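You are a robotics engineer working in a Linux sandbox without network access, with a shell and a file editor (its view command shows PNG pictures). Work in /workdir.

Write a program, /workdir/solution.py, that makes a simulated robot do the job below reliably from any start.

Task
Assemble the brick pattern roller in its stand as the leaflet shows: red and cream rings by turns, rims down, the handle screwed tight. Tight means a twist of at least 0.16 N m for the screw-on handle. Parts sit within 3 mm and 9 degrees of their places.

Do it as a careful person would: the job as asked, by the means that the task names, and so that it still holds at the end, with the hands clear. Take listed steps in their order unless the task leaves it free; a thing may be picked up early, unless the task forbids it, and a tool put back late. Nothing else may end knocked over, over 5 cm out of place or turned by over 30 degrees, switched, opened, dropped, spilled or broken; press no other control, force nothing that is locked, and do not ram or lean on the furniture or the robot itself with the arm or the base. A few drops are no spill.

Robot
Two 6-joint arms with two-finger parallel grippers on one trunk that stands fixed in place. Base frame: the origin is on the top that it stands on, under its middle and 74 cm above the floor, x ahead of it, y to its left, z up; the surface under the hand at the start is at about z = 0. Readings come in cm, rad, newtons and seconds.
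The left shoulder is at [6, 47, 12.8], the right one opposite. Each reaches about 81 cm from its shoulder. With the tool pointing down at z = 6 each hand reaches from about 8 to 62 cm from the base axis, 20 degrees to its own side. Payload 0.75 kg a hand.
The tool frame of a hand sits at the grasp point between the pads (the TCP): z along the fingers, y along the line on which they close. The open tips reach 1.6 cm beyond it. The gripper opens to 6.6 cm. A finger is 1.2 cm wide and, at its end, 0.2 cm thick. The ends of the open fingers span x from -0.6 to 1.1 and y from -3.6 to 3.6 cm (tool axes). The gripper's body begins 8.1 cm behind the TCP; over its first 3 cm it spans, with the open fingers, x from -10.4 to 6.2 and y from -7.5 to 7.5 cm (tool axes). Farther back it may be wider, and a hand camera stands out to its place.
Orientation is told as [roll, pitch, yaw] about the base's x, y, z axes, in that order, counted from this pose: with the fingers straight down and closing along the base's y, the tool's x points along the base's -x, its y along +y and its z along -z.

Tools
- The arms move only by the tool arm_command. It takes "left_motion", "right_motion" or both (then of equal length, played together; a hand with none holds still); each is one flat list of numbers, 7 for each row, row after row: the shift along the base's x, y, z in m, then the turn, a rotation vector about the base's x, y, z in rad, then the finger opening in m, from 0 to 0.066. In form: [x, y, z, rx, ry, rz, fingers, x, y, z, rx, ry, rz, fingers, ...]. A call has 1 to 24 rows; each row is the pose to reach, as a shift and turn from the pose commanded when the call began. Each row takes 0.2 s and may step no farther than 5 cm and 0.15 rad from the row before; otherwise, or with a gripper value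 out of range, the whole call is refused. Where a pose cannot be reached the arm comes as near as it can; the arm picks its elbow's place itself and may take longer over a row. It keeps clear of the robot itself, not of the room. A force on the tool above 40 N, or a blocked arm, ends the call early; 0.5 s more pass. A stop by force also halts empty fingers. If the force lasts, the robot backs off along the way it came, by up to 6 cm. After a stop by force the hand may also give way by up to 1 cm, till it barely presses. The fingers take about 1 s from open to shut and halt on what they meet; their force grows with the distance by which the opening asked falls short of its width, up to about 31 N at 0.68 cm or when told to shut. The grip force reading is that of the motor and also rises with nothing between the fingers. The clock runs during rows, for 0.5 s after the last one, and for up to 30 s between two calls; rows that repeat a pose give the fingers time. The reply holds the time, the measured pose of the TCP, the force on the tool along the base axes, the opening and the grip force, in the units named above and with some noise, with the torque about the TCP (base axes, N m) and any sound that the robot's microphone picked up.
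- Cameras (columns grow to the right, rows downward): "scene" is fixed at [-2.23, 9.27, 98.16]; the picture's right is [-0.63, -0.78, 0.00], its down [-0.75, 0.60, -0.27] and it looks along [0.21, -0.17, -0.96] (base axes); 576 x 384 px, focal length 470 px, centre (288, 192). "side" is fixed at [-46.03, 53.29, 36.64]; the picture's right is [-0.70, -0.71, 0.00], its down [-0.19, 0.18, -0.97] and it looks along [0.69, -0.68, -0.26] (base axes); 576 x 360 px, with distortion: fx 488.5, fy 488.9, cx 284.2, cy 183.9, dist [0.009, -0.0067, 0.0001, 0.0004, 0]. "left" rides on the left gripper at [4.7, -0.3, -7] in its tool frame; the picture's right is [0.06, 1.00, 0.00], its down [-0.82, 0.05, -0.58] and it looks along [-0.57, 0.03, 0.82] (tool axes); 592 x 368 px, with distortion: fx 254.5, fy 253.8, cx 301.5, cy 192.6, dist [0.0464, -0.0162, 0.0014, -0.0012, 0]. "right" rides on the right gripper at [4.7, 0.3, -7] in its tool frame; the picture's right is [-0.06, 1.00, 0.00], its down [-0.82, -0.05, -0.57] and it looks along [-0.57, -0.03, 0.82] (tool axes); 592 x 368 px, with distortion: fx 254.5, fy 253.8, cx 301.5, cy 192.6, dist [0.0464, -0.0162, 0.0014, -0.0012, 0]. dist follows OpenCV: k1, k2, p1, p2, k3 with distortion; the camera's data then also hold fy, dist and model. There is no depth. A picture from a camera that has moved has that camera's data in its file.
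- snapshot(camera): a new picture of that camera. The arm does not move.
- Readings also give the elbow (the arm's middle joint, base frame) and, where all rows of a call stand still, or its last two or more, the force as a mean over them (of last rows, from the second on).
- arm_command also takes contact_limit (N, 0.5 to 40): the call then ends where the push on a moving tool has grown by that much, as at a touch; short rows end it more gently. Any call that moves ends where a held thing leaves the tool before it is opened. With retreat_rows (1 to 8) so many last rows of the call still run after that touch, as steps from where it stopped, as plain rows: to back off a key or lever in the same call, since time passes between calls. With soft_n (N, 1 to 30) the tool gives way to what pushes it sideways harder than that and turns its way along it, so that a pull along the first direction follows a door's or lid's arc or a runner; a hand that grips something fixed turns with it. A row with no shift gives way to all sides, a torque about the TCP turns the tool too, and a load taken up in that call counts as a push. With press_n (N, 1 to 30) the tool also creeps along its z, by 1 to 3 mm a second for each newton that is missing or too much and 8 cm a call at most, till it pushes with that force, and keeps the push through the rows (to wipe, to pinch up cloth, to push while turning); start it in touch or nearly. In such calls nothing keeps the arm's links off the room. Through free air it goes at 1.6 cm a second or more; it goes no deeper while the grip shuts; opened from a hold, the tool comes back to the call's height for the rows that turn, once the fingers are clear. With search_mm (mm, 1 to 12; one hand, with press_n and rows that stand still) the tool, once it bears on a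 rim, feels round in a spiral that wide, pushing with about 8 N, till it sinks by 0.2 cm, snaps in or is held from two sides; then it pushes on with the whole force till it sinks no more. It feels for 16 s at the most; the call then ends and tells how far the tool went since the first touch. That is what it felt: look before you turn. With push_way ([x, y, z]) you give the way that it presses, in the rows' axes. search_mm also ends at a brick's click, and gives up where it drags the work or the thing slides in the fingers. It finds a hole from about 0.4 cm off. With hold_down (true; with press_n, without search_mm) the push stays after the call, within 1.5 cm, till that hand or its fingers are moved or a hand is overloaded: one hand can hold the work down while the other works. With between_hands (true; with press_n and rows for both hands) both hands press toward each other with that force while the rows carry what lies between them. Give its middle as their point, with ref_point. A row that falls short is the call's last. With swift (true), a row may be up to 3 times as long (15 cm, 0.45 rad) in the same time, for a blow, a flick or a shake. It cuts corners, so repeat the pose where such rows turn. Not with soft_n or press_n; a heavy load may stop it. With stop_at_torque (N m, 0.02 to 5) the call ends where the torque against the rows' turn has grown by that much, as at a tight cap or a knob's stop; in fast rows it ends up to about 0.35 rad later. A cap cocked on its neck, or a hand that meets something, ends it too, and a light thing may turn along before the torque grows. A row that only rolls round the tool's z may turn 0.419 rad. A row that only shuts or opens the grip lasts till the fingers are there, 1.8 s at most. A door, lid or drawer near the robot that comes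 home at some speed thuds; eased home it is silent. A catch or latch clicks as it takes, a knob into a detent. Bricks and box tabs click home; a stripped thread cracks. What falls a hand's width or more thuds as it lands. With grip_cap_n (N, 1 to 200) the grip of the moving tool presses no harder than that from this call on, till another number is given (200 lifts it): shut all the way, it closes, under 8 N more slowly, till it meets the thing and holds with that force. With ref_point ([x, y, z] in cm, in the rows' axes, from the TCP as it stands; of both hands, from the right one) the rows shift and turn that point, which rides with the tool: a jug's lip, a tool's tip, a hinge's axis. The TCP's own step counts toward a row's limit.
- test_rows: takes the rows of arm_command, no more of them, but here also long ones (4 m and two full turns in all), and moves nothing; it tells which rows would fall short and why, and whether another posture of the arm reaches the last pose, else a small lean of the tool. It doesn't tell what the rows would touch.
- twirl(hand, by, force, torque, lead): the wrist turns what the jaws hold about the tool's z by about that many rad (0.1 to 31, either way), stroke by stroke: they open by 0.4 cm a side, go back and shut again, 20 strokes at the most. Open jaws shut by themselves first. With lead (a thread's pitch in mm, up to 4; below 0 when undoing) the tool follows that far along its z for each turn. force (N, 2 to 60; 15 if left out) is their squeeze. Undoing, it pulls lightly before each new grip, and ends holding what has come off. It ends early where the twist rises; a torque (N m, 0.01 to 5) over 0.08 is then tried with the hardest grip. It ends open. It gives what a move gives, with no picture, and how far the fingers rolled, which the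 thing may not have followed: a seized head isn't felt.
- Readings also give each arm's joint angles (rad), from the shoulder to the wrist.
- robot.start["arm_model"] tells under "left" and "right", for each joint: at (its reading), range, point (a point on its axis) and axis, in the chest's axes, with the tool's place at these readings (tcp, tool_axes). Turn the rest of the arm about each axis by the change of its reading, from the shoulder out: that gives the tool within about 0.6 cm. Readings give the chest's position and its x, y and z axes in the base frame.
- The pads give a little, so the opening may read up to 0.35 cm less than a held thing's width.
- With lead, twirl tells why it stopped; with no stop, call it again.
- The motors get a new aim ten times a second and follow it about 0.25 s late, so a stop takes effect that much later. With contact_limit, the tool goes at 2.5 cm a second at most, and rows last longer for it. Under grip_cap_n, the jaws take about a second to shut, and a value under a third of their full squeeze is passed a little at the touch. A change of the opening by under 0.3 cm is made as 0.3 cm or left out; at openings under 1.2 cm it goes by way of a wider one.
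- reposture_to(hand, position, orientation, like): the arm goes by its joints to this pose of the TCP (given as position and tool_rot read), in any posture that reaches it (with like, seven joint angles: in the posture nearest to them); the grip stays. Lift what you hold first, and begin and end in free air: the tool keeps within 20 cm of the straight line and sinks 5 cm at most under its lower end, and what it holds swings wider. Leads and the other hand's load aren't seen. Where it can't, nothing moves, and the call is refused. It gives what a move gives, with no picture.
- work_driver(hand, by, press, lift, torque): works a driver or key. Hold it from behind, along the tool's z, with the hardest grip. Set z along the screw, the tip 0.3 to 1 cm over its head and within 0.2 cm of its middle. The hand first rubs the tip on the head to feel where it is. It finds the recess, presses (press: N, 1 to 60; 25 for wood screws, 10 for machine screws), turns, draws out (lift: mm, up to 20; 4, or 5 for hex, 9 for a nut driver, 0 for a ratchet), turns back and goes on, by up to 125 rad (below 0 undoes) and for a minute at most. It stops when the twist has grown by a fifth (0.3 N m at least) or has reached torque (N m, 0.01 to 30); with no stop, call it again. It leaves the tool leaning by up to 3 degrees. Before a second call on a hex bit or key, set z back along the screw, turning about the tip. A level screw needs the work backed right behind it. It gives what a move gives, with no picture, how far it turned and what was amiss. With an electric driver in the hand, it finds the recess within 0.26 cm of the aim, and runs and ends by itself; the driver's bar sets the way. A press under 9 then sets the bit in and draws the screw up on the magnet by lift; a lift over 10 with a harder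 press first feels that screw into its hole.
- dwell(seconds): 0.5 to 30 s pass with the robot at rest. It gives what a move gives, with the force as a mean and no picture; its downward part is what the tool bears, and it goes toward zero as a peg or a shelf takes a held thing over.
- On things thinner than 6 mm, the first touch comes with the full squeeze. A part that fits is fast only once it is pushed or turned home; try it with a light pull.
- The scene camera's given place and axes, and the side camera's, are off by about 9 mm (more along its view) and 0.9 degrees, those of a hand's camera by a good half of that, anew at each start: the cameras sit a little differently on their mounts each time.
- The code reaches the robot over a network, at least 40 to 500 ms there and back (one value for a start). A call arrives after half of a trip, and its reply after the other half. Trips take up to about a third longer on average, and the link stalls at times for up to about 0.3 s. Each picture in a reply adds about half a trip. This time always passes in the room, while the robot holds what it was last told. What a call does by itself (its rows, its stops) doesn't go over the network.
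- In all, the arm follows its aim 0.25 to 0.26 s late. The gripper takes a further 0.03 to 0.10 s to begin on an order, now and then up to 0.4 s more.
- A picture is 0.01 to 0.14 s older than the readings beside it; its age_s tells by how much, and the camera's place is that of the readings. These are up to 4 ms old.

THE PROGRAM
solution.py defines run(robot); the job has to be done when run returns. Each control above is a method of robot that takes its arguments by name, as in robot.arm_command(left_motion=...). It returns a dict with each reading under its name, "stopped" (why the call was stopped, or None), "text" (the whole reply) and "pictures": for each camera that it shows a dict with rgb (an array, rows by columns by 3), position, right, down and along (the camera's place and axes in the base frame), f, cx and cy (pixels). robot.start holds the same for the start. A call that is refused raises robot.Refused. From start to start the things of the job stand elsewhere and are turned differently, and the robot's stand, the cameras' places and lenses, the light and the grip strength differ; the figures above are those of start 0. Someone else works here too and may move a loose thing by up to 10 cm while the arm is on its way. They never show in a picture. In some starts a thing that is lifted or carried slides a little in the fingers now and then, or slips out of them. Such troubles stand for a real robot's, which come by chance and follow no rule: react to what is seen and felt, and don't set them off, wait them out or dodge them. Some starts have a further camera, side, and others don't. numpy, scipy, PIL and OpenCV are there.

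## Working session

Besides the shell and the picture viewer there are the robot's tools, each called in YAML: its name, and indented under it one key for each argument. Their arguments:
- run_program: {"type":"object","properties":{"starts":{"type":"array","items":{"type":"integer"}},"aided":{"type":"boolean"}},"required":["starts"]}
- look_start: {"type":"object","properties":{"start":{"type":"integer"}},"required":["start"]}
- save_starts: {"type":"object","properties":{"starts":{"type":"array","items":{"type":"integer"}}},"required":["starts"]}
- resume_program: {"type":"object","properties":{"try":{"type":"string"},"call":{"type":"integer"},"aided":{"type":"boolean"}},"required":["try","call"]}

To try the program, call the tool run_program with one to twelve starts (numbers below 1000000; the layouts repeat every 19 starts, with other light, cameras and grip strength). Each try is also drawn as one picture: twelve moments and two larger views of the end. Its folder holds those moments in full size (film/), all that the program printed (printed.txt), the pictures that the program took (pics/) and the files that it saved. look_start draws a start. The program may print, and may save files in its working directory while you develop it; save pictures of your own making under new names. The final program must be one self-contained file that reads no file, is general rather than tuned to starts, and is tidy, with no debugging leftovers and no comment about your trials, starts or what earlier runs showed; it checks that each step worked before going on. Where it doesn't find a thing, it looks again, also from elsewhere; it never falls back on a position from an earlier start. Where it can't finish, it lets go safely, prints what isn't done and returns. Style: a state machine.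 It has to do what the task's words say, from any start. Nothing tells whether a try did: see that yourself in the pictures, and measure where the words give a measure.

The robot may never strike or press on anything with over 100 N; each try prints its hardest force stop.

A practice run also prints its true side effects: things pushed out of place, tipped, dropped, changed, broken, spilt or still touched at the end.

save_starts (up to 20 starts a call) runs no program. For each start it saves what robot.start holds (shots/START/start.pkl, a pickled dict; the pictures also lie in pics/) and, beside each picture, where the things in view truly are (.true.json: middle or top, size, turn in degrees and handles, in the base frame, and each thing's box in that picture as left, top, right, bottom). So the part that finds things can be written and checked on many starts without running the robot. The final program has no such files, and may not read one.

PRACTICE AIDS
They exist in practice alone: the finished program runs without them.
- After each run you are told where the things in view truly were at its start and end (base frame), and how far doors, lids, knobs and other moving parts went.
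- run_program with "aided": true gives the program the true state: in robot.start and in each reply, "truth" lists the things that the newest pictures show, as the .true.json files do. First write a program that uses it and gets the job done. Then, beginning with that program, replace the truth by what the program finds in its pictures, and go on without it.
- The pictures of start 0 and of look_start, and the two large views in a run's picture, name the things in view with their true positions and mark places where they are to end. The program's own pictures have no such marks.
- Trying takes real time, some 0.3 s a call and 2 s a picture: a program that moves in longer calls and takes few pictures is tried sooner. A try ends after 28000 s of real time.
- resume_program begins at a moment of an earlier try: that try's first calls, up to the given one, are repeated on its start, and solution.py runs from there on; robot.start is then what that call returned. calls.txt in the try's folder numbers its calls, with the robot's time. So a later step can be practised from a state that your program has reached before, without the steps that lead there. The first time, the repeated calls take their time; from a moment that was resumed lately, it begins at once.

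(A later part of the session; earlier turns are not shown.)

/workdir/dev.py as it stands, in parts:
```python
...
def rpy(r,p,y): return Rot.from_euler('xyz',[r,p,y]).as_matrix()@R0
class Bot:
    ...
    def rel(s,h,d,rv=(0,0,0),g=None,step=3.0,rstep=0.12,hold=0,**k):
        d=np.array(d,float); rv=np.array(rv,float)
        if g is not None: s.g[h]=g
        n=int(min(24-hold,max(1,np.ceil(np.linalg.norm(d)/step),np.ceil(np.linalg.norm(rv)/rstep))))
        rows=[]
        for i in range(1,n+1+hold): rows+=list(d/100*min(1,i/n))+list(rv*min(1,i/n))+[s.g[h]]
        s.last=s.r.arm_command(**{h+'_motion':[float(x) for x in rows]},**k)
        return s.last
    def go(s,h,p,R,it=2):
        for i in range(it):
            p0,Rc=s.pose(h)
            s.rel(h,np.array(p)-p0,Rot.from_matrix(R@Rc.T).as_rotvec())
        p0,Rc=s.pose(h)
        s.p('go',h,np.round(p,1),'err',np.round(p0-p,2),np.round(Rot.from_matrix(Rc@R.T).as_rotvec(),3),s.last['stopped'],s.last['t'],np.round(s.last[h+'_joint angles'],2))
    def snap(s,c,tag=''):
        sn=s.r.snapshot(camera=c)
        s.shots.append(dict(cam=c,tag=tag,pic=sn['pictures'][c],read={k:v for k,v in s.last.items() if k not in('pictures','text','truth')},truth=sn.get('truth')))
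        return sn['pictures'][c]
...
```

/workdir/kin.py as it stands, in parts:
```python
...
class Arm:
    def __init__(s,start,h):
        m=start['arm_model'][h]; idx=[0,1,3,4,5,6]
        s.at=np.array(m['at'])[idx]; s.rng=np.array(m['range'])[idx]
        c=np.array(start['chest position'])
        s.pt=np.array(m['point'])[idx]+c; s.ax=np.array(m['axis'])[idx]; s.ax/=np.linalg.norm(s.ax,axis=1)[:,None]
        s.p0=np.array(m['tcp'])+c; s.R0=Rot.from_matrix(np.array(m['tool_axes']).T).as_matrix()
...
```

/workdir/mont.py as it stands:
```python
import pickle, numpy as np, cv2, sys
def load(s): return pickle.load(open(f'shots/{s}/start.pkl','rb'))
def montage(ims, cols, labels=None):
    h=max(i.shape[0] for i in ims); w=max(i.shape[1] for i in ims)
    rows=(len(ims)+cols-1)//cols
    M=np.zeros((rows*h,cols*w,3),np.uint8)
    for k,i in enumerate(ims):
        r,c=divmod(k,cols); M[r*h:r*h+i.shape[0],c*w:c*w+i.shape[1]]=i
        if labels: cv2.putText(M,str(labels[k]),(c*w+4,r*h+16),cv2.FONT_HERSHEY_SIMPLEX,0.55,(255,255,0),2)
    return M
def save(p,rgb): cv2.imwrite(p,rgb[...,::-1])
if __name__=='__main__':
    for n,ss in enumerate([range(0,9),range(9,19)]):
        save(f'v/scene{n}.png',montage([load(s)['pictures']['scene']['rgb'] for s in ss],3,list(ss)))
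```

View /workdir/v/a.png

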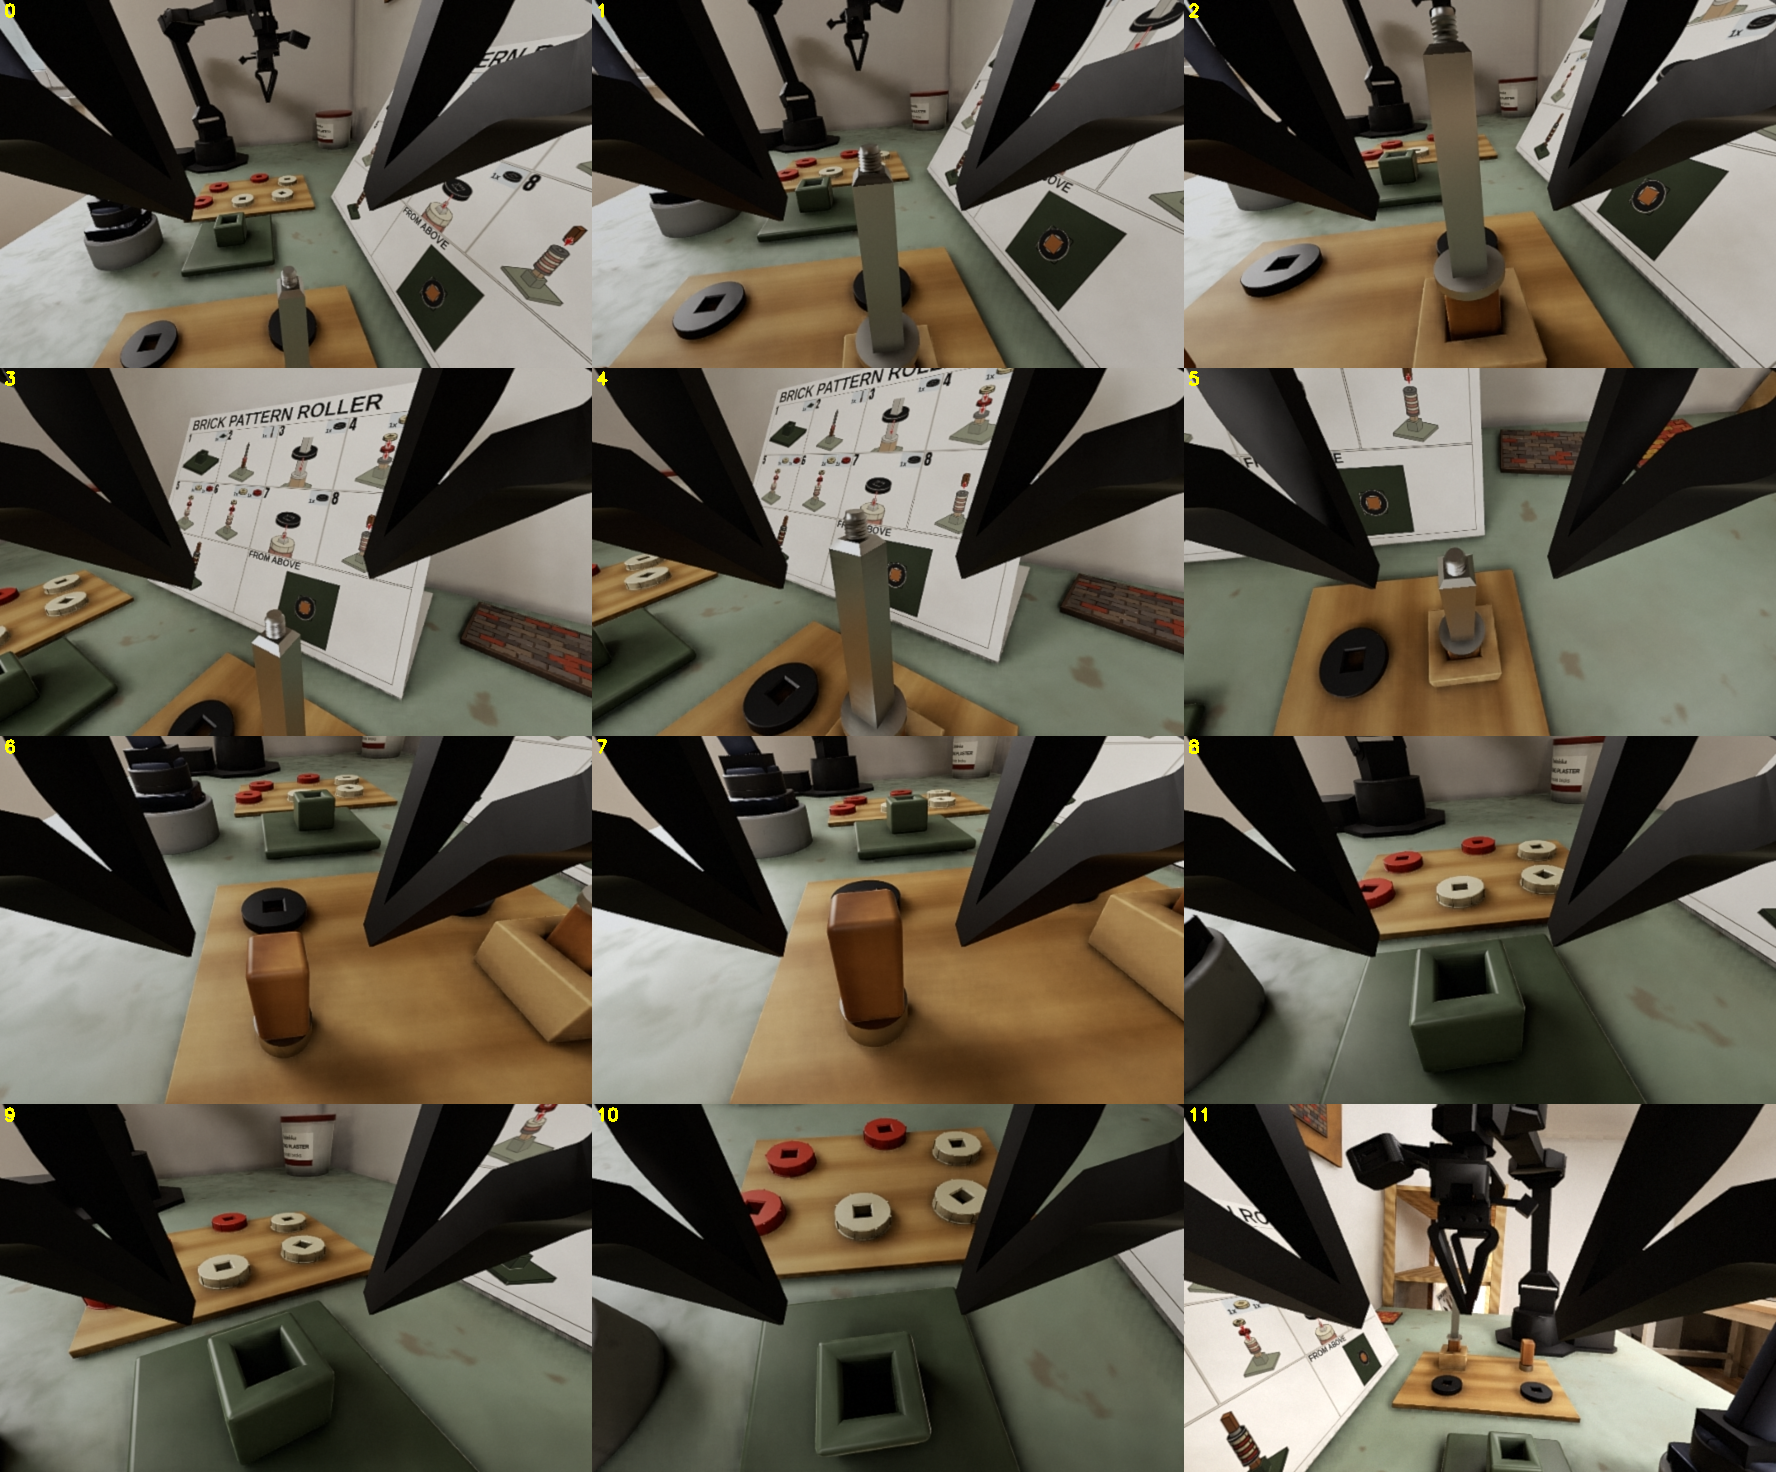

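View /workdir/v/b.png

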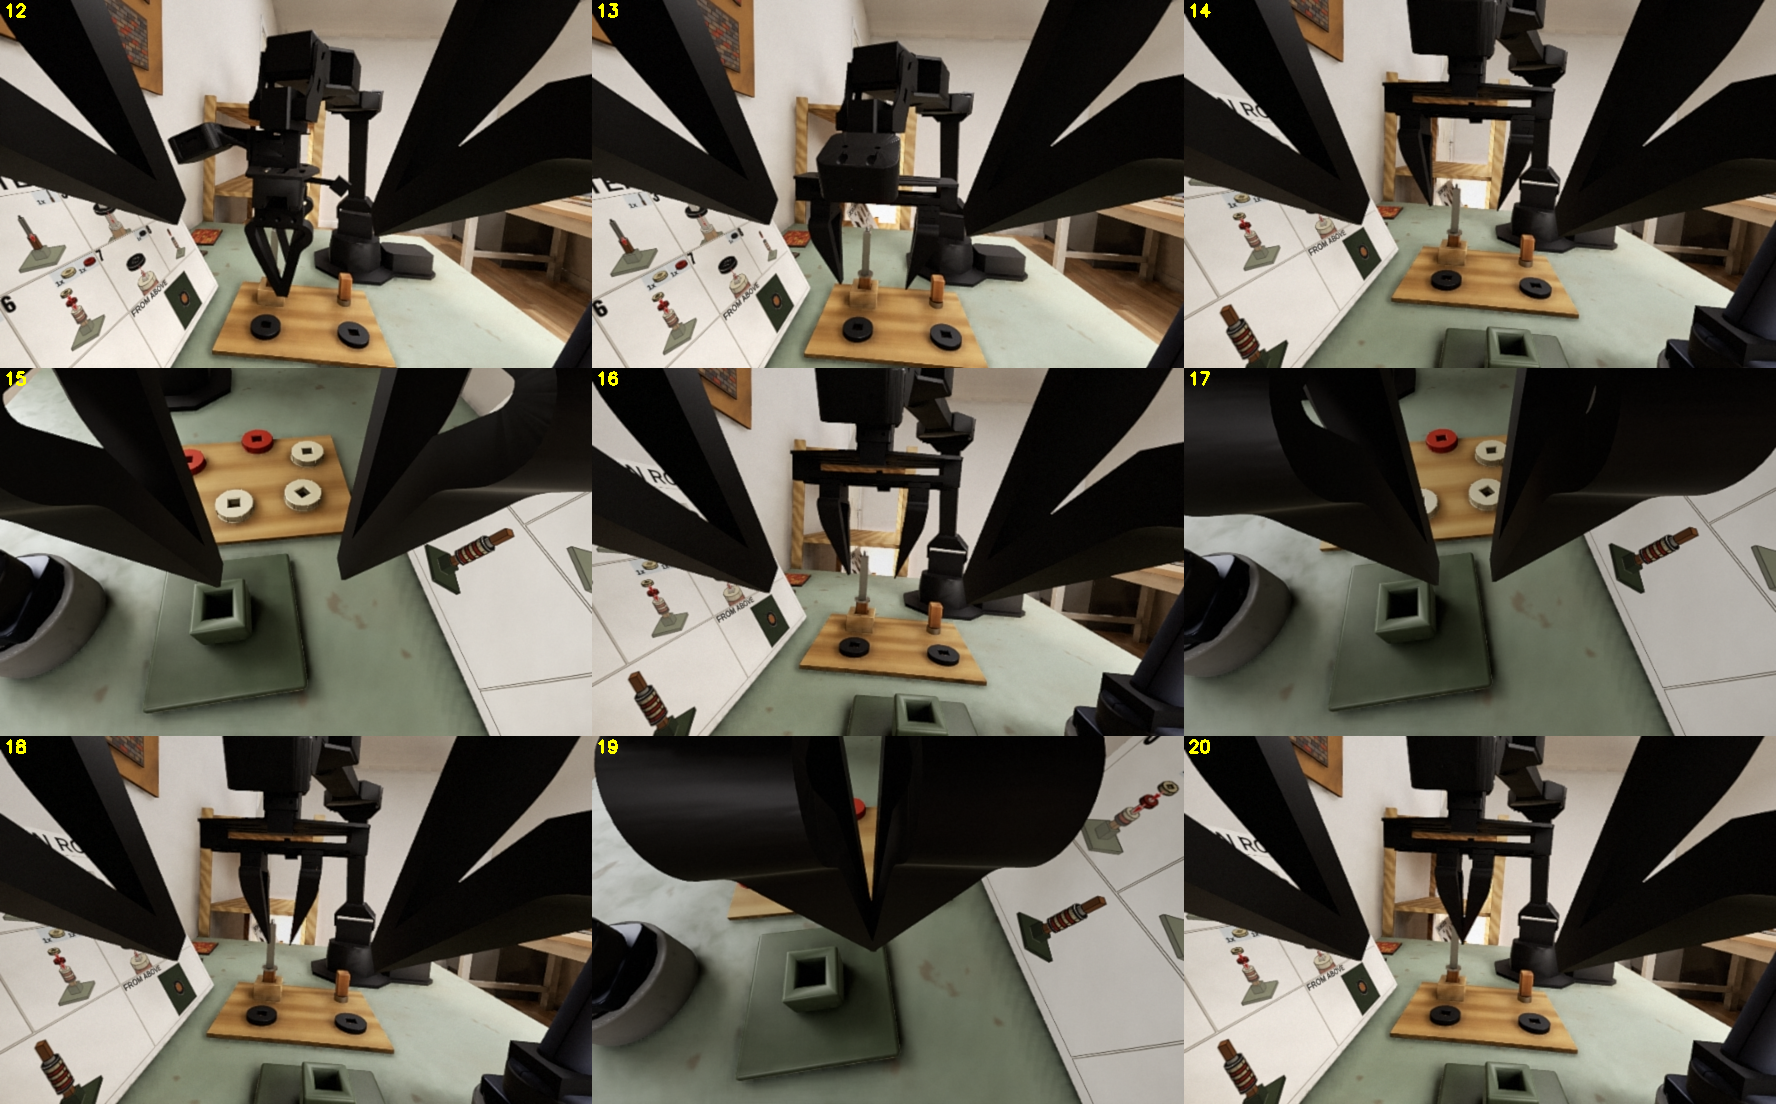

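```bash
cd /workdir; python3 -c "
from mont import *
S=pickle.load(open('runs/005_start0/shots.pkl','rb'))['shots']
def crop(im,cx,cy,r=70,k=3,flip=False):
    if flip: im=np.ascontiguousarray(im[::-1,::-1])
    im=cv2.copyMakeBorder(im,r,r,r,r,cv2.BORDER_CONSTANT)
    c=im[cy:cy+2*r,cx:cx+2*r]
    c=(255*(c/255.)**0.7).astype(np.uint8)
    return cv2.resize(c,(432,432),interpolation=cv2.INTER_CUBIC)
rd=lambda f:cv2.imread('runs/004_start0/pics/'+f)[...,::-1]
g=lambda i:S[i]['pic']['rgb']
ims=[crop(rd('059_left.png'),302,120,72),crop(rd('066_left.png'),311,110,72),crop(rd('042_right.png'),300,120,54),crop(g(10),277,290,72,flip=True),
crop(g(1),280,175,36,flip=True),crop(g(2),260,36,36,flip=True),crop(g(4),268,170,36,flip=True),crop(g(2),290,300,60,flip=True),
crop(g(7),276,230,90,flip=True),crop(g(8),280,270,72,flip=True),crop(g(0),200,200,30,flip=True),crop(g(0),370,190,30,flip=True)]
save('v/a.png',montage(ims,4))
"
```

```text
(no output)
```

View /workdir/v/a.png

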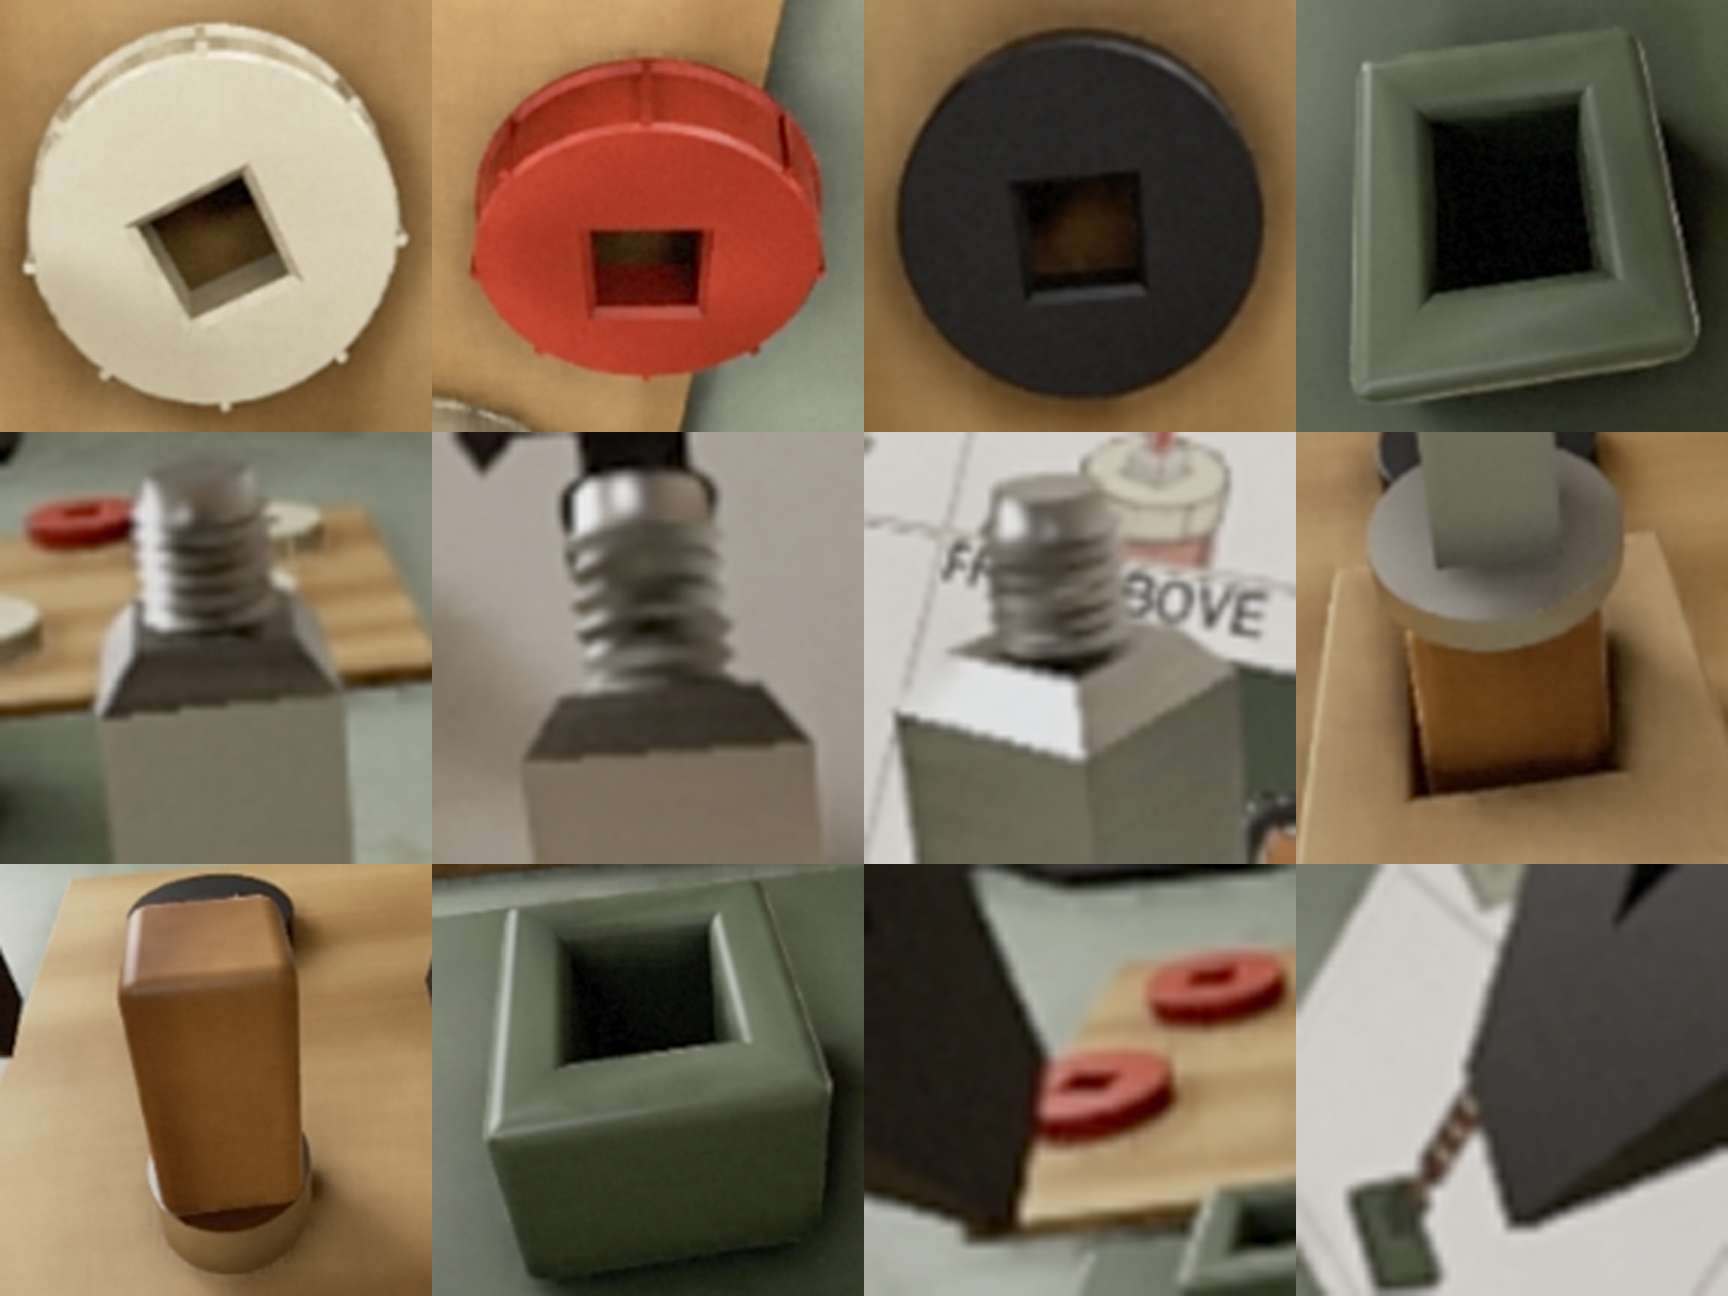

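```bash
cd /workdir; mkdir -p src; cat > src/geom.py <<'E'
import numpy as np
import cv2

UP = np.array([0.0, 0.0, 1.0])


def rot(vector):
    """Rotation matrix of a rotation vector."""
    return cv2.Rodrigues(np.asarray(vector, float).reshape(3, 1))[0]


def rotvec(matrix):
    """Rotation vector of a rotation matrix."""
    return Rotation.from_matrix(matrix[:3, :3]).as_rotvec()


def frame(position=(0, 0, 0), rotation=None):
    """A 4 x 4 pose from a position (cm) and a rotation matrix."""
    pose = np.eye(4)
    pose[:3, 3] = position
    if rotation is not None:
        pose[:3, :3] = rotation[:3, :3]
    return pose


def upright(x, y, z, yaw):
    return frame((x, y, z), rot((0, 0, yaw)))


def inv(pose):
    return frame(-pose[:3, :3].T @ pose[:3, 3], pose[:3, :3].T)


def carry(pose, points):
    return np.asarray(points, float) @ pose[:3, :3].T + pose[:3, 3]


def nudge(pose, step):
    """The pose, shifted by step[:3] and turned by step[3:] in its own axes."""
    return pose @ frame(step[:3], rot(step[3:]))


def step_between(a, b):
    """The step that nudges pose a into pose b."""
    d = inv(a) @ b
    return np.r_[d[:3, 3], rotvec(d)]


def unit(vector):
    return np.asarray(vector, float) / (np.linalg.norm(vector) + 1e-12)


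def skew(v):
    return np.array([[0, -v[2], v[1]], [v[2], 0, -v[0]], [-v[1], v[0], 0]])


def adjoint(pose):
    """Maps a step of a frame, placed at pose in a parent, to the same motion as a step of the parent."""
    r = pose[:3, :3]
    return np.block([[r, skew(pose[:3, 3]) @ r], [np.zeros((3, 3)), r]])


def wrap(angle, period=2 * np.pi):
    return (angle + period / 2) % period - period / 2


def yaw_of(pose):
    return np.arctan2(pose[1, 0] - pose[0, 1], pose[0, 0] + pose[1, 1])


def tilt_of(pose):
    return np.arccos(np.clip(pose[2, 2], -1, 1))


def axes_from(z, x):
    """Rotation with the given z axis and an x axis as near to x as can be."""
    z = unit(z)
    y = unit(np.cross(z, x))
    return np.column_stack([np.cross(y, z), y, z])
E
sed -i 's/^import cv2$/import cv2\nfrom scipy.spatial.transform import Rotation/' src/geom.py
cat > src/shapes.py <<'E'
from geom import *

SQUARE, ROUND = "square", "round"


class Shape:
    """The edges of a part that is built of square and round pieces along its z axis.

    A piece is (kind, profile); a profile runs through (half width, z) points with the material on its
    left: outward along the bottom, up the side, inward along the top and down into a hole. A third
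    number gives the weight of the edge at that point.
    """

    def __init__(self, pieces, spacing=0.2, aspect=1.0):
        self.rows, self.cylinders, self.solids, self.spacing = [], [], [], spacing
        self.stretch = np.array([aspect, 1.0, 1.0])
        for kind, profile in pieces:
            self._add_piece(kind, [(p + (1.0,))[:3] for p in profile])
        rows = np.vstack(self.rows)
        self.points, self.tangents = rows[:, :3] * self.stretch, rows[:, 3:6]
        self.normals, self.weights = (rows[:, 6:9], rows[:, 9:12]), rows[:, 12]

    def _add_piece(self, kind, profile):
        normals = [unit((b[1] - a[1], a[0] - b[0])) for a, b in zip(profile, profile[1:])]
        for (half, z, weight), before, after in zip(profile[1:], normals, normals[1:] + normals[-1:]):
            if half > 0 and weight > 0:
                self._add_rim(kind, half, z, before, after, weight)
        for a, b, normal in zip(profile, profile[1:], normals):
            if b[1] <= a[1]:
                continue
            self.solids.append((kind, min(a[0], b[0]) - 0.03, a[1] + 0.02, b[1] - 0.02))
            if kind == ROUND:
                self.cylinders.append((a[0], b[0], a[1], b[1]))
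                continue
            for turn in (rot((0, 0, k * np.pi / 2)) for k in range(4)):
                ends = [turn @ (p[0], p[0], p[1]) for p in (a, b)]
                self._add_line(*ends, turn @ (normal[0], 0, normal[1]), turn @ (0, normal[0], normal[1]), 1.0)

    def _add_rim(self, kind, half, z, before, after, weight):
        if kind == SQUARE:
            for turn in (rot((0, 0, k * np.pi / 2)) for k in range(4)):
                self._add_line(turn @ (half, -half, z), turn @ (half, half, z),
                               turn @ (before[0], 0, before[1]), turn @ (after[0], 0, after[1]), weight)
            return
        angles = np.linspace(0, 2 * np.pi, max(12, int(2 * np.pi * half / self.spacing)), endpoint=False)
        c, s, one = np.cos(angles), np.sin(angles), np.ones_like(angles)
        self.rows.append(np.column_stack([
            half * c, half * s, z * one, -s, c, 0 * one, before[0] * c, before[0] * s, before[1] * one,
            after[0] * c, after[0] * s, after[1] * one, weight * one]))

    def _add_line(self, a, b, first, second, weight):
        count = int(np.linalg.norm(b - a) / self.spacing)
        if count:
            share = ((np.arange(count) + 0.75) / (count + 0.5))[:, None]
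            rest = np.tile(np.r_[unit(b - a), first, second, weight], (count, 1))
            self.rows.append(np.hstack([a + share * (b - a), rest]))

    def hides(self, points, eye, margin=0.0):
        """Which of the points (in the shape's frame) the shape covers, seen from eye."""
        points = points / self.stretch
        rays = eye / self.stretch - points
        rays[np.abs(rays) < 1e-9] = 1e-9
        hidden = np.zeros(len(points), bool)
        for kind, half, z0, z1 in self.solids:
            half += margin
            cuts = (np.array([[z0 - margin], [z1 + margin]]) - points[:, 2]) / rays[:, 2]
            near, far = np.maximum(cuts.min(0), 0), np.minimum(cuts.max(0), 1)
            if kind == SQUARE:
                for k in (0, 1):
                    cuts = (np.array([[-half], [half]]) - points[:, k]) / rays[:, k]
                    near, far = np.maximum(near, cuts.min(0)), np.minimum(far, cuts.max(0))
            else:
                a = (rays[:, :2] ** 2).sum(1)
                middle = -(rays[:, :2] * points[:, :2]).sum(1) / a
                room = middle ** 2 - ((points[:, :2] ** 2).sum(1) - half ** 2) / a
                reach = np.sqrt(np.maximum(room, 0))
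                near, far = np.maximum(near, middle - reach), np.minimum(far, middle + reach)
            hidden |= far > near + 1e-6
        return hidden

    def outline(self, eye):
        """Points, tangents and weights of the edges that show from eye (in the shape's frame)."""
        rays = eye - self.points
        rays /= np.linalg.norm(rays, axis=1)[:, None]
        facing = np.maximum(*((rays * n).sum(1) for n in self.normals)) > 0.05
        points, tangents, weights = [self.points[facing]], [self.tangents[facing]], [self.weights[facing]]
        distance, bearing = np.hypot(eye[0], eye[1]), np.arctan2(eye[1], eye[0])
        for r0, r1, z0, z1 in self.cylinders:
            count = int((z1 - z0) / self.spacing)
            if not count or distance < 1.3 * max(r0, r1):
                continue
            share = (np.arange(count) + 0.5) / count
            radius = r0 + share * (r1 - r0)
            for side in (-1, 1):
                angle = bearing + side * np.arccos(r0 / distance)
                points.append(np.column_stack([radius * np.cos(angle), radius * np.sin(angle),
                                               z0 + share * (z1 - z0)]))
                tangents.append(np.tile(UP, (count, 1)))
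                weights.append(np.ones(count))
        points, tangents, weights = np.vstack(points), np.vstack(tangents), np.concatenate(weights)
        seen = ~self.hides(points, eye)
        return points[seen], tangents[seen], weights[seen]
E
cat > models_dev.py <<'E'
import sys; sys.path.insert(0,'/workdir/src')
from shapes import *
D=dict(ring_r=2.125,ring_R=2.25,ring_h=1.1,hole=0.68,holec=0.78,disc_r=2.4,disc_h=0.9,
 plate=6.5,plate_h=1.0,sock=2.0,sock_h=5.0,bore=1.1,borec=1.35,
 grip=1.05,grip_h=5.0,collar=1.5,collar_h=5.5,shaft=0.65,shaft_h=13.2,taper=0.45,taper_h=13.5,stud=0.39,stud_h=14.6,
 ferr=1.33,ferr_h=1.0,hand=1.05,hand_h=5.5,board_h=0.8,holder=2.25,holder_h=3.8)
def make(D):
    d=type('x',(),D)
    M={}
    M['ring']=Shape([(ROUND,[(0,0),(d.ring_R,0),(d.ring_R,0.12,0),(d.ring_r,0.12,0),(d.ring_r,d.ring_h),(0,d.ring_h)]),
                     (SQUARE,[(1.2,d.ring_h),(d.holec,d.ring_h),(d.hole,d.ring_h-0.015,0)])])
    M['disc']=Shape([(ROUND,[(0,0),(d.disc_r,0),(d.disc_r,d.disc_h),(0,d.disc_h)]),
                     (SQUARE,[(1.2,d.disc_h),(d.holec,d.disc_h),(d.hole,d.disc_h-0.015,0)])])
    M['stand']=Shape([(SQUARE,[(0,0),(d.plate,0,.3),(d.plate,d.plate_h),(d.sock,d.plate_h,.3),(d.sock,d.sock_h),(d.borec,d.sock_h),(d.bore,d.sock_h-0.015,0)])],0.3)
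    M['axle']=Shape([(SQUARE,[(0,0),(d.grip,0),(d.grip,d.grip_h,0)]),(ROUND,[(0,d.grip_h),(d.collar,d.grip_h),(d.collar,d.collar_h),(0,d.collar_h)]),
        (SQUARE,[(0,d.collar_h),(d.shaft,d.collar_h,0),(d.shaft,d.shaft_h),(d.taper,d.taper_h),(0,d.taper_h)]),(ROUND,[(0,d.taper_h),(d.stud,d.taper_h,0),(d.stud,d.stud_h),(0,d.stud_h)])])
    M['handle']=Shape([(ROUND,[(0,0),(d.ferr,0),(d.ferr,d.ferr_h),(0,d.ferr_h)]),(SQUARE,[(0,d.ferr_h),(d.hand,d.ferr_h),(d.hand,d.hand_h),(0,d.hand_h)])])
    M['board']=Shape([(SQUARE,[(0,0),(9.5,0,.3),(9.5,d.board_h),(0,d.board_h)])],0.4,26/19)
    M['holder']=Shape([(SQUARE,[(0,0.8),(d.holder,0.8),(d.holder,d.holder_h),(0,d.holder_h)])],0.3)
    return M
E
cat > calib_dev.py <<'E'
# development only: fit camera poses to the known scene
from models_dev import *
from mont import *
class Pic:
    def __init__(s,p):
        s.rgb=p['rgb']; s.h,s.w=s.rgb.shape[:2]
        s.f=np.array([p['f'],p.get('fy',p['f'])]); s.c=np.array([p['cx'],p['cy']]); s.dist=np.array(p.get('dist',np.zeros(5)),float)
        s.pose=frame(p['position'],Rotation.from_matrix(np.column_stack([p['right'],p['down'],p['along']])).as_matrix())
        s.tone=cv2.GaussianBlur((s.rgb.astype(np.float32)/255)**0.7,(0,0),0.7)
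        s.block=np.zeros((s.h,s.w),bool)
        gx=cv2.Sobel(s.tone,cv2.CV_32F,1,0)/8; gy=cv2.Sobel(s.tone,cv2.CV_32F,0,1)/8
        s.xx=(gx*gx).sum(2); s.xy=(gx*gy).sum(2); s.yy=(gy*gy).sum(2)
        s.noise=max(np.median(np.sqrt(s.xx+s.yy)),0.003)
    def project(s,P):
        z=np.maximum(P[...,2:],1e-3); xy=np.clip(P[...,:2]/z,-1.7,1.7); x,y=xy[...,0],xy[...,1]; r=x*x+y*y
        k1,k2,p1,p2,k3=s.dist; g=1+r*(k1+r*(k2+r*k3))
        return np.stack([x*g+2*p1*x*y+p2*(r+2*x*x),y*g+p1*(r+2*y*y)+2*p2*x*y],-1)*s.f+s.c
    def ok(s,uv,m=4):
        o=(uv[:,0]>m)&(uv[:,0]<s.w-1-m)&(uv[:,1]>m)&(uv[:,1]<s.h-1-m)
        i=np.clip(np.round(uv).astype(int),0,[s.w-1,s.h-1])
        return o&~s.block[i[:,1],i[:,0]]
def finger_block(pic):
    g=cv2.GaussianBlur(pic.rgb.max(2),(0,0),1.5)<45
    g=cv2.morphologyEx(g.astype(np.uint8),cv2.MORPH_OPEN,np.ones((5,5)))
    n,l=cv2.connectedComponents(g); keep=set(l[-3,:])|set(l[200:,2])|set(l[200:,-3]); keep.discard(0)
    m=np.isin(l,list(keep)); m[:135]=0
    pic.block=cv2.dilate(m.astype(np.uint8),np.ones((9,9)))>0
def edges(pic,Tc,objs,M,use=None):
    out=[]
    for i,(n,T) in enumerate(objs):
        if use is not None and i not in use: continue
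        P,Tn,W=M[n].outline(carry(inv(T),Tc[:3,3])); Pw=carry(T,P); vis=np.ones(len(P),bool)
        for j,(n2,T2) in enumerate(objs):
            if j!=i: vis&=~M[n2].hides(carry(inv(T2),Pw),carry(inv(T2),Tc[:3,3]))
        Pc=carry(inv(Tc),Pw); uv=pic.project(Pc); vis&=pic.ok(uv)&(Pc[:,2]>2)
        t=pic.project(carry(inv(Tc)@T,P+0.02*Tn))-uv; t/=np.linalg.norm(t,axis=1)[:,None]+1e-9
        out.append(np.column_stack([Pw,uv,t[:,1],-t[:,0],W,np.full(len(P),i),P])[vis])
    return np.vstack(out)
def probe(pic,uv,n,R):
    s=np.arange(-R-1,R+1.01,0.5); xy=(uv[:,None]+s[None,:,None]*n[:,None]).astype(np.float32)
    t=np.stack([-n[:,1],n[:,0]],1)[:,None].astype(np.float32)
    pr=sum(cv2.remap(pic.tone,xy[...,0]+k*t[...,0],xy[...,1]+k*t[...,1],cv2.INTER_LINEAR,borderMode=cv2.BORDER_REPLICATE) for k in(-1,0,1))/3
    g=np.linalg.norm(pr[:,2:]-pr[:,:-2],axis=2); s=s[1:-1]
    pk=(g[:,1:-1]>=g[:,:-2])&(g[:,1:-1]>g[:,2:]); gm=g[:,1:-1]
    sc=pk*gm/(gm+4*pic.noise)*np.exp(-0.5*(s[1:-1]/(0.6*R))**2)
    k=sc.argmax(1); r=np.arange(len(k)); a,b,c=g[r,k],g[r,k+1],g[r,k+2]
    off=s[k+1]+0.5*np.clip(0.5*(a-c)/np.minimum(a-2*b+c,-1e-9),-.5,.5)
    w=(sc[r,k]>0)*b**2/(b**2+(3*pic.noise)**2)
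    return off,w
def coarse(pic,Tc,objs,M,R=30):
    best=(-1,None)
    maps=[]
    for a in np.arange(8)*np.pi/8:
        c,s=np.cos(a),np.sin(a); g=np.sqrt(np.maximum(c*c*pic.xx+2*c*s*pic.xy+s*s*pic.yy,0)); o=np.sqrt(np.maximum(s*s*pic.xx-2*c*s*pic.xy+c*c*pic.yy,0))
        g=np.maximum(g-o,0); m=(g/(g+4*pic.noise)).astype(np.float32); m[pic.block]=0.1
        maps.append(cv2.GaussianBlur(cv2.dilate(m,np.ones((3,3))),(0,0),1.5))
    maps=np.array(maps); E=edges(pic,Tc,objs,M); E=E[::max(1,len(E)//300)]; Pc=carry(inv(Tc),E[:,:3])
    o=np.round(np.arctan2(E[:,6],E[:,5])/(np.pi/8)).astype(int)%8
    g=np.radians(np.arange(-7,7.1,0.7)); rv=np.array(np.meshgrid(g,g,g[::2])).reshape(3,-1).T
    Rm=Rotation.from_rotvec(rv).as_matrix(); piv=np.array([0,0,8.4])
    for dt in [(0,0,0),(.5,0,0),(-.5,0,0),(0,.5,0),(0,-.5,0),(0,0,.6),(0,0,-.6)]:
      for sub in (0,1):
        pv=piv*sub
        uv=pic.project((Pc-pv)@Rm+pv-dt); i=np.clip(np.round(uv).astype(int),0,[pic.w-1,pic.h-1])
        sc=(maps[o,i[...,1],i[...,0]]*E[:,7]).mean(1); k=sc.argmax()
        if sc[k]>best[0]: best=(sc[k],Tc@frame(pv)@frame((0,0,0),Rm[k])@frame(dt-pv))
    return best[1]
def refine(pic,Tc,objs,M,Rs=(8,6,6,4,4,3,2,2,2)):
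    for R in Rs:
        E=edges(pic,Tc,objs,M); off,w=probe(pic,E[:,3:5],E[:,5:7],R); w=w*E[:,7]
        Pc=carry(inv(Tc),E[:,:3]); J=np.column_stack([((pic.project(carry(inv(nudge(np.eye(4),1e-4*e)),Pc))-E[:,3:5])*E[:,5:7]).sum(1)/1e-4 for e in np.eye(6)])
        d=np.zeros(6)
        for it in range(4):
            ww=w/(1+((off-J@d)/(R/3))**2); H=J.T@(J*ww[:,None])+np.diag([1,1,1,100,100,100]); d=np.linalg.solve(H,J.T@(ww*off))
        Tc=nudge(Tc,d)
    return Tc,E,off-J@d,w,H
def draw(pic,E,k=1,col=(0,255,255)):
    im=cv2.resize(pic.rgb,None,fx=k,fy=k,interpolation=cv2.INTER_CUBIC)
    for u,v in E[:,3:5]:
        u=int(round((u+.5)*k-.5)); v=int(round((v+.5)*k-.5))
        if 0<=v<im.shape[0] and 0<=u<im.shape[1]: im[v,u]=col
    return im
def scene(truth):
    objs=[]
    for t in truth:
        n=t['name']; c=t['centre']; y=np.radians(t['yaw'])
        if t['tilt']: continue
        if 'pattern ring' in n: objs.append(('ring',upright(c[0],c[1],t['foot_top_z'][0],y)))
        elif n=='end disc': objs.append(('disc',upright(c[0],c[1],t['foot_top_z'][0],y)))
        elif n=='roller stand': objs.append(('stand',upright(c[0],c[1],0,y)))
        elif n=='roller axle': objs.append(('axle',upright(c[0],c[1],t['foot_top_z'][0],y)))
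        elif n=='screw-on handle': objs.append(('handle',upright(c[0],c[1],t['foot_top_z'][0],y)))
        elif 'board' in n:
            T=upright(c[0],c[1],0,y+np.pi/2); objs.append(('board',T))
            if 'axle' in n: objs.append(('holder',T@frame((6,-4,0))))
    return objs
if __name__=='__main__':
    import json
    objs=scene(json.load(open('shots/0/pics/000_scene.true.json'))['things']); M=make(D)
    S=pickle.load(open('runs/005_start0/shots.pkl','rb'))['shots']; ims=[]; res=[]
    for i in [0,1,2,5,6,7,8,9,10]:
        pic=Pic(S[i]['pic']); finger_block(pic)
        Tc,E,r,w,H=refine(pic,coarse(pic,pic.pose,objs,M),objs,M)
        tool=frame((0,0,8.4)); d=step_between(pic.pose@tool,Tc@tool)
        print(i,np.round(d[:3],2),np.round(np.degrees(d[3:]),1),len(E),np.round(np.mean((abs(r)<1)*w),2))
        ims.append(draw(pic,E)); res.append((i,Tc))
    save('v/a.png',montage(ims,3)); pickle.dump(res,open('v/poses5.pkl','wb'))
E
time python3 calib_dev.py
```

```text
0 [-0.38 -0.33 -0.34] [ 0.1 -0.6  2.9] 1669 0.75
1 [-0.3  -0.33 -0.34] [-0.  -0.7  2.8] 1468 0.7
2 [-0.33 -0.3  -0.32] [-0.1 -0.7  2.9] 1172 0.7
5 [-0.83 -0.36  0.37] [ 0.5 -0.6  1.1] 531 0.67
6 [-0.55 -0.64 -0.58] [ 1.1 -1.2  2.4] 1667 0.71
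7 [-0.51 -0.6  -0.59] [ 1.  -1.   2.5] 1410 0.63
8 [-0.56 -0.57 -0.48] [ 1.  -1.5  2.5] 993 0.63
9 [-0.76 -0.49 -0.44] [ 1.2 -1.9  2.2] 893 0.64
10 [-0.66 -0.61 -0.57] [ 1.1 -1.4  2.3] 961 0.53
real	0m25.728s
user	0m23.315s
sys	0m1.390s
```

View /workdir/v/a.png

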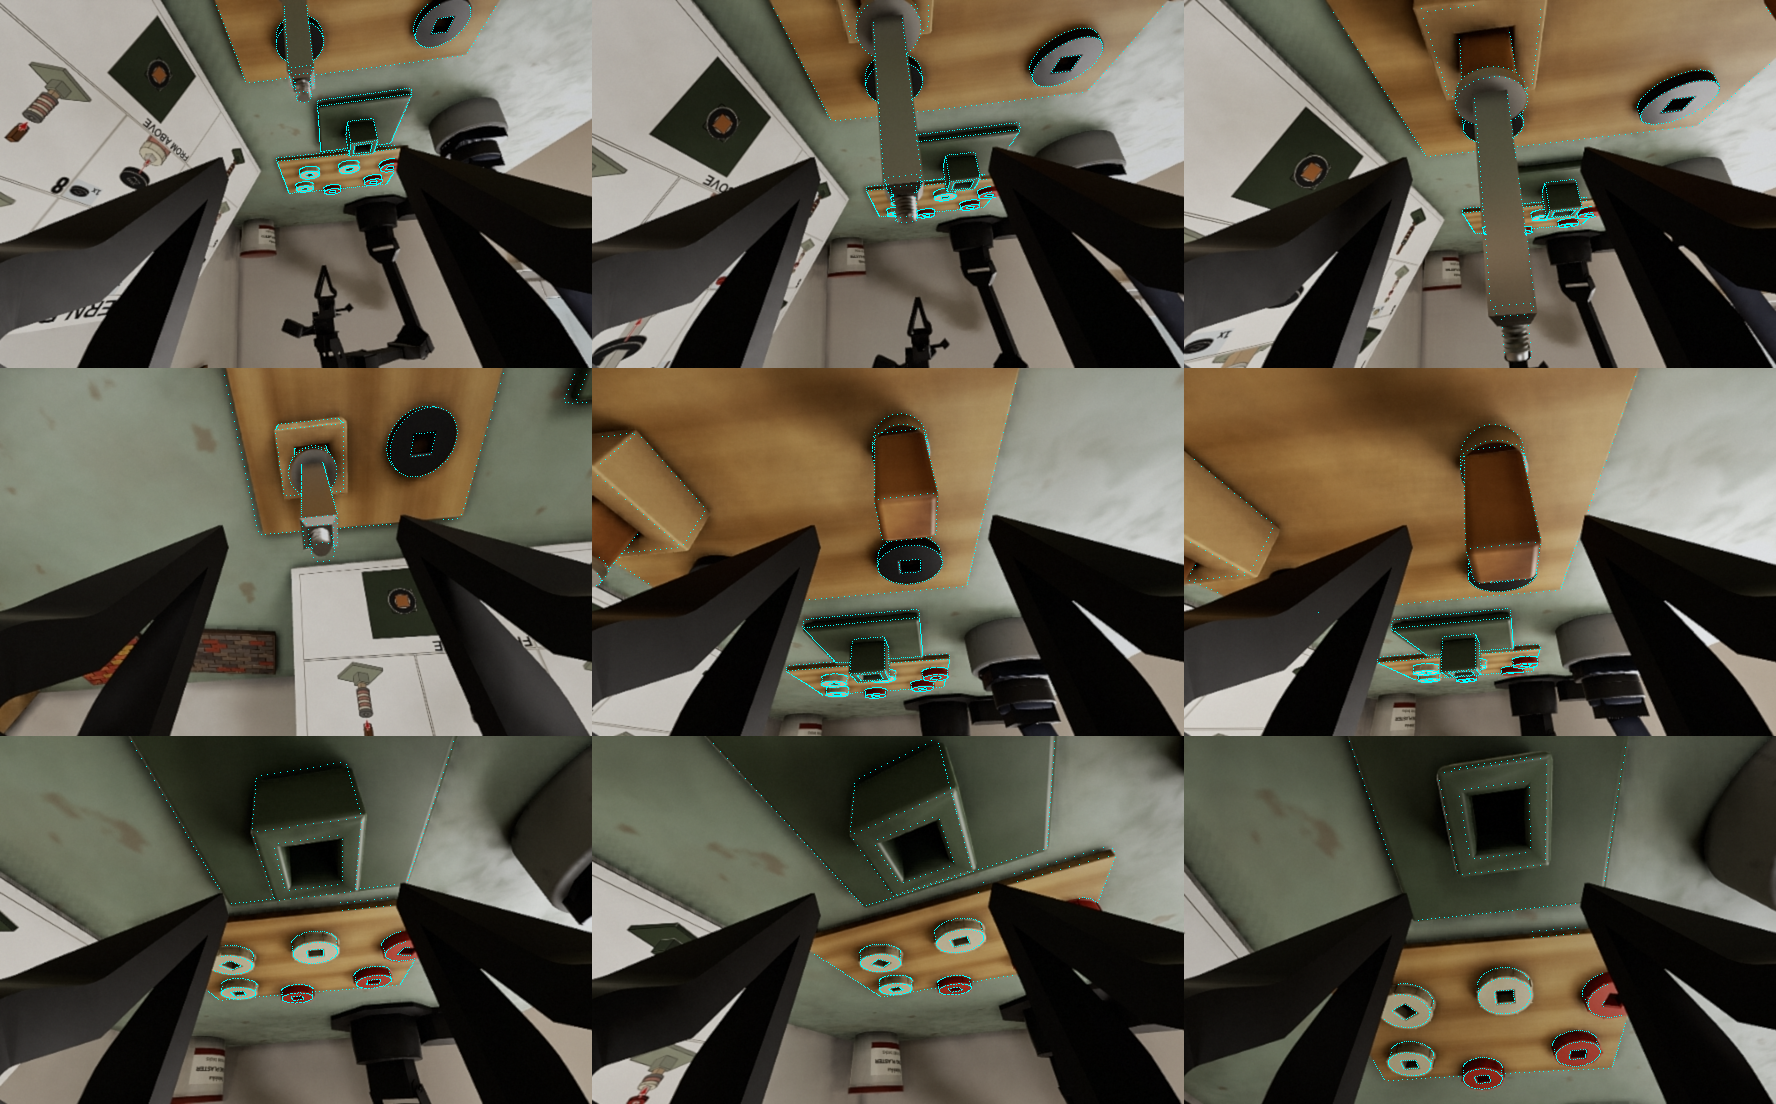

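```bash
cd /workdir; cat > solution.py <<'E'
import sys; sys.path.insert(0,'/workdir')
from dev import *
def run(robot):
    b=Bot(robot); rng=np.random.default_rng(1)
    T={t['name']:t for t in robot.start['truth']}
    sx,sy,_=T['roller stand']['centre']; bx,by,_=T['axle parts board']['centre']; rx,ry,_=T['ring parts board']['centre']
    b.go('left',[28,32,24],rpy(0,0,0))
    b.go('right',[bx+5,by,24],rpy(0,0,0))
    for i in range(30):
        p=np.array([rng.uniform(bx-6,bx+8),rng.uniform(by-6,sy+2),rng.uniform(20,27)])
        yaw=rng.uniform(-0.5,2.4); 
        if i%6==5: yaw=rng.uniform(2.4,3.3)
        if i%6==0 and i: b.go('right',p,rpy(0,0,1.5),it=1)
        b.go('right',p,rpy(rng.uniform(-.15,.15),rng.uniform(-0.3,0.3),yaw),it=1); b.snap('right','cal')
    b.go('right',[bx+5,by,24],rpy(0,0,1.2))
    # hysteresis
    b.go('right',[sx,sy-2,18],rpy(0,-0.2,1.4))
    for ax in range(3):
        for sg in (1,-1,-1,1):
            for k in range(6):
                d=np.zeros(3); d[ax]=0.15*sg; b.rel('right',d)
                b.p('step',ax,sg,b.last['right_position'],b.last['right_tool_rot'],b.last['right_joint angles'],b.last['right_wrist_force'],b.last['t'])
                if k%2: b.snap('right','hyst')
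    b.go('right',[30,-35,24],rpy(0,0,0))
    for i in range(30):
        p=np.array([rng.uniform(rx-6,rx+8),rng.uniform(sy,ry+6),rng.uniform(10,25)])
        yaw=-rng.uniform(-0.5,2.4); 
        b.go('left',p,rpy(rng.uniform(-.15,.15),rng.uniform(-0.4,0.3),yaw),it=1); b.snap('left','cal')
    b.save()
E
```

```text
(no output)
```

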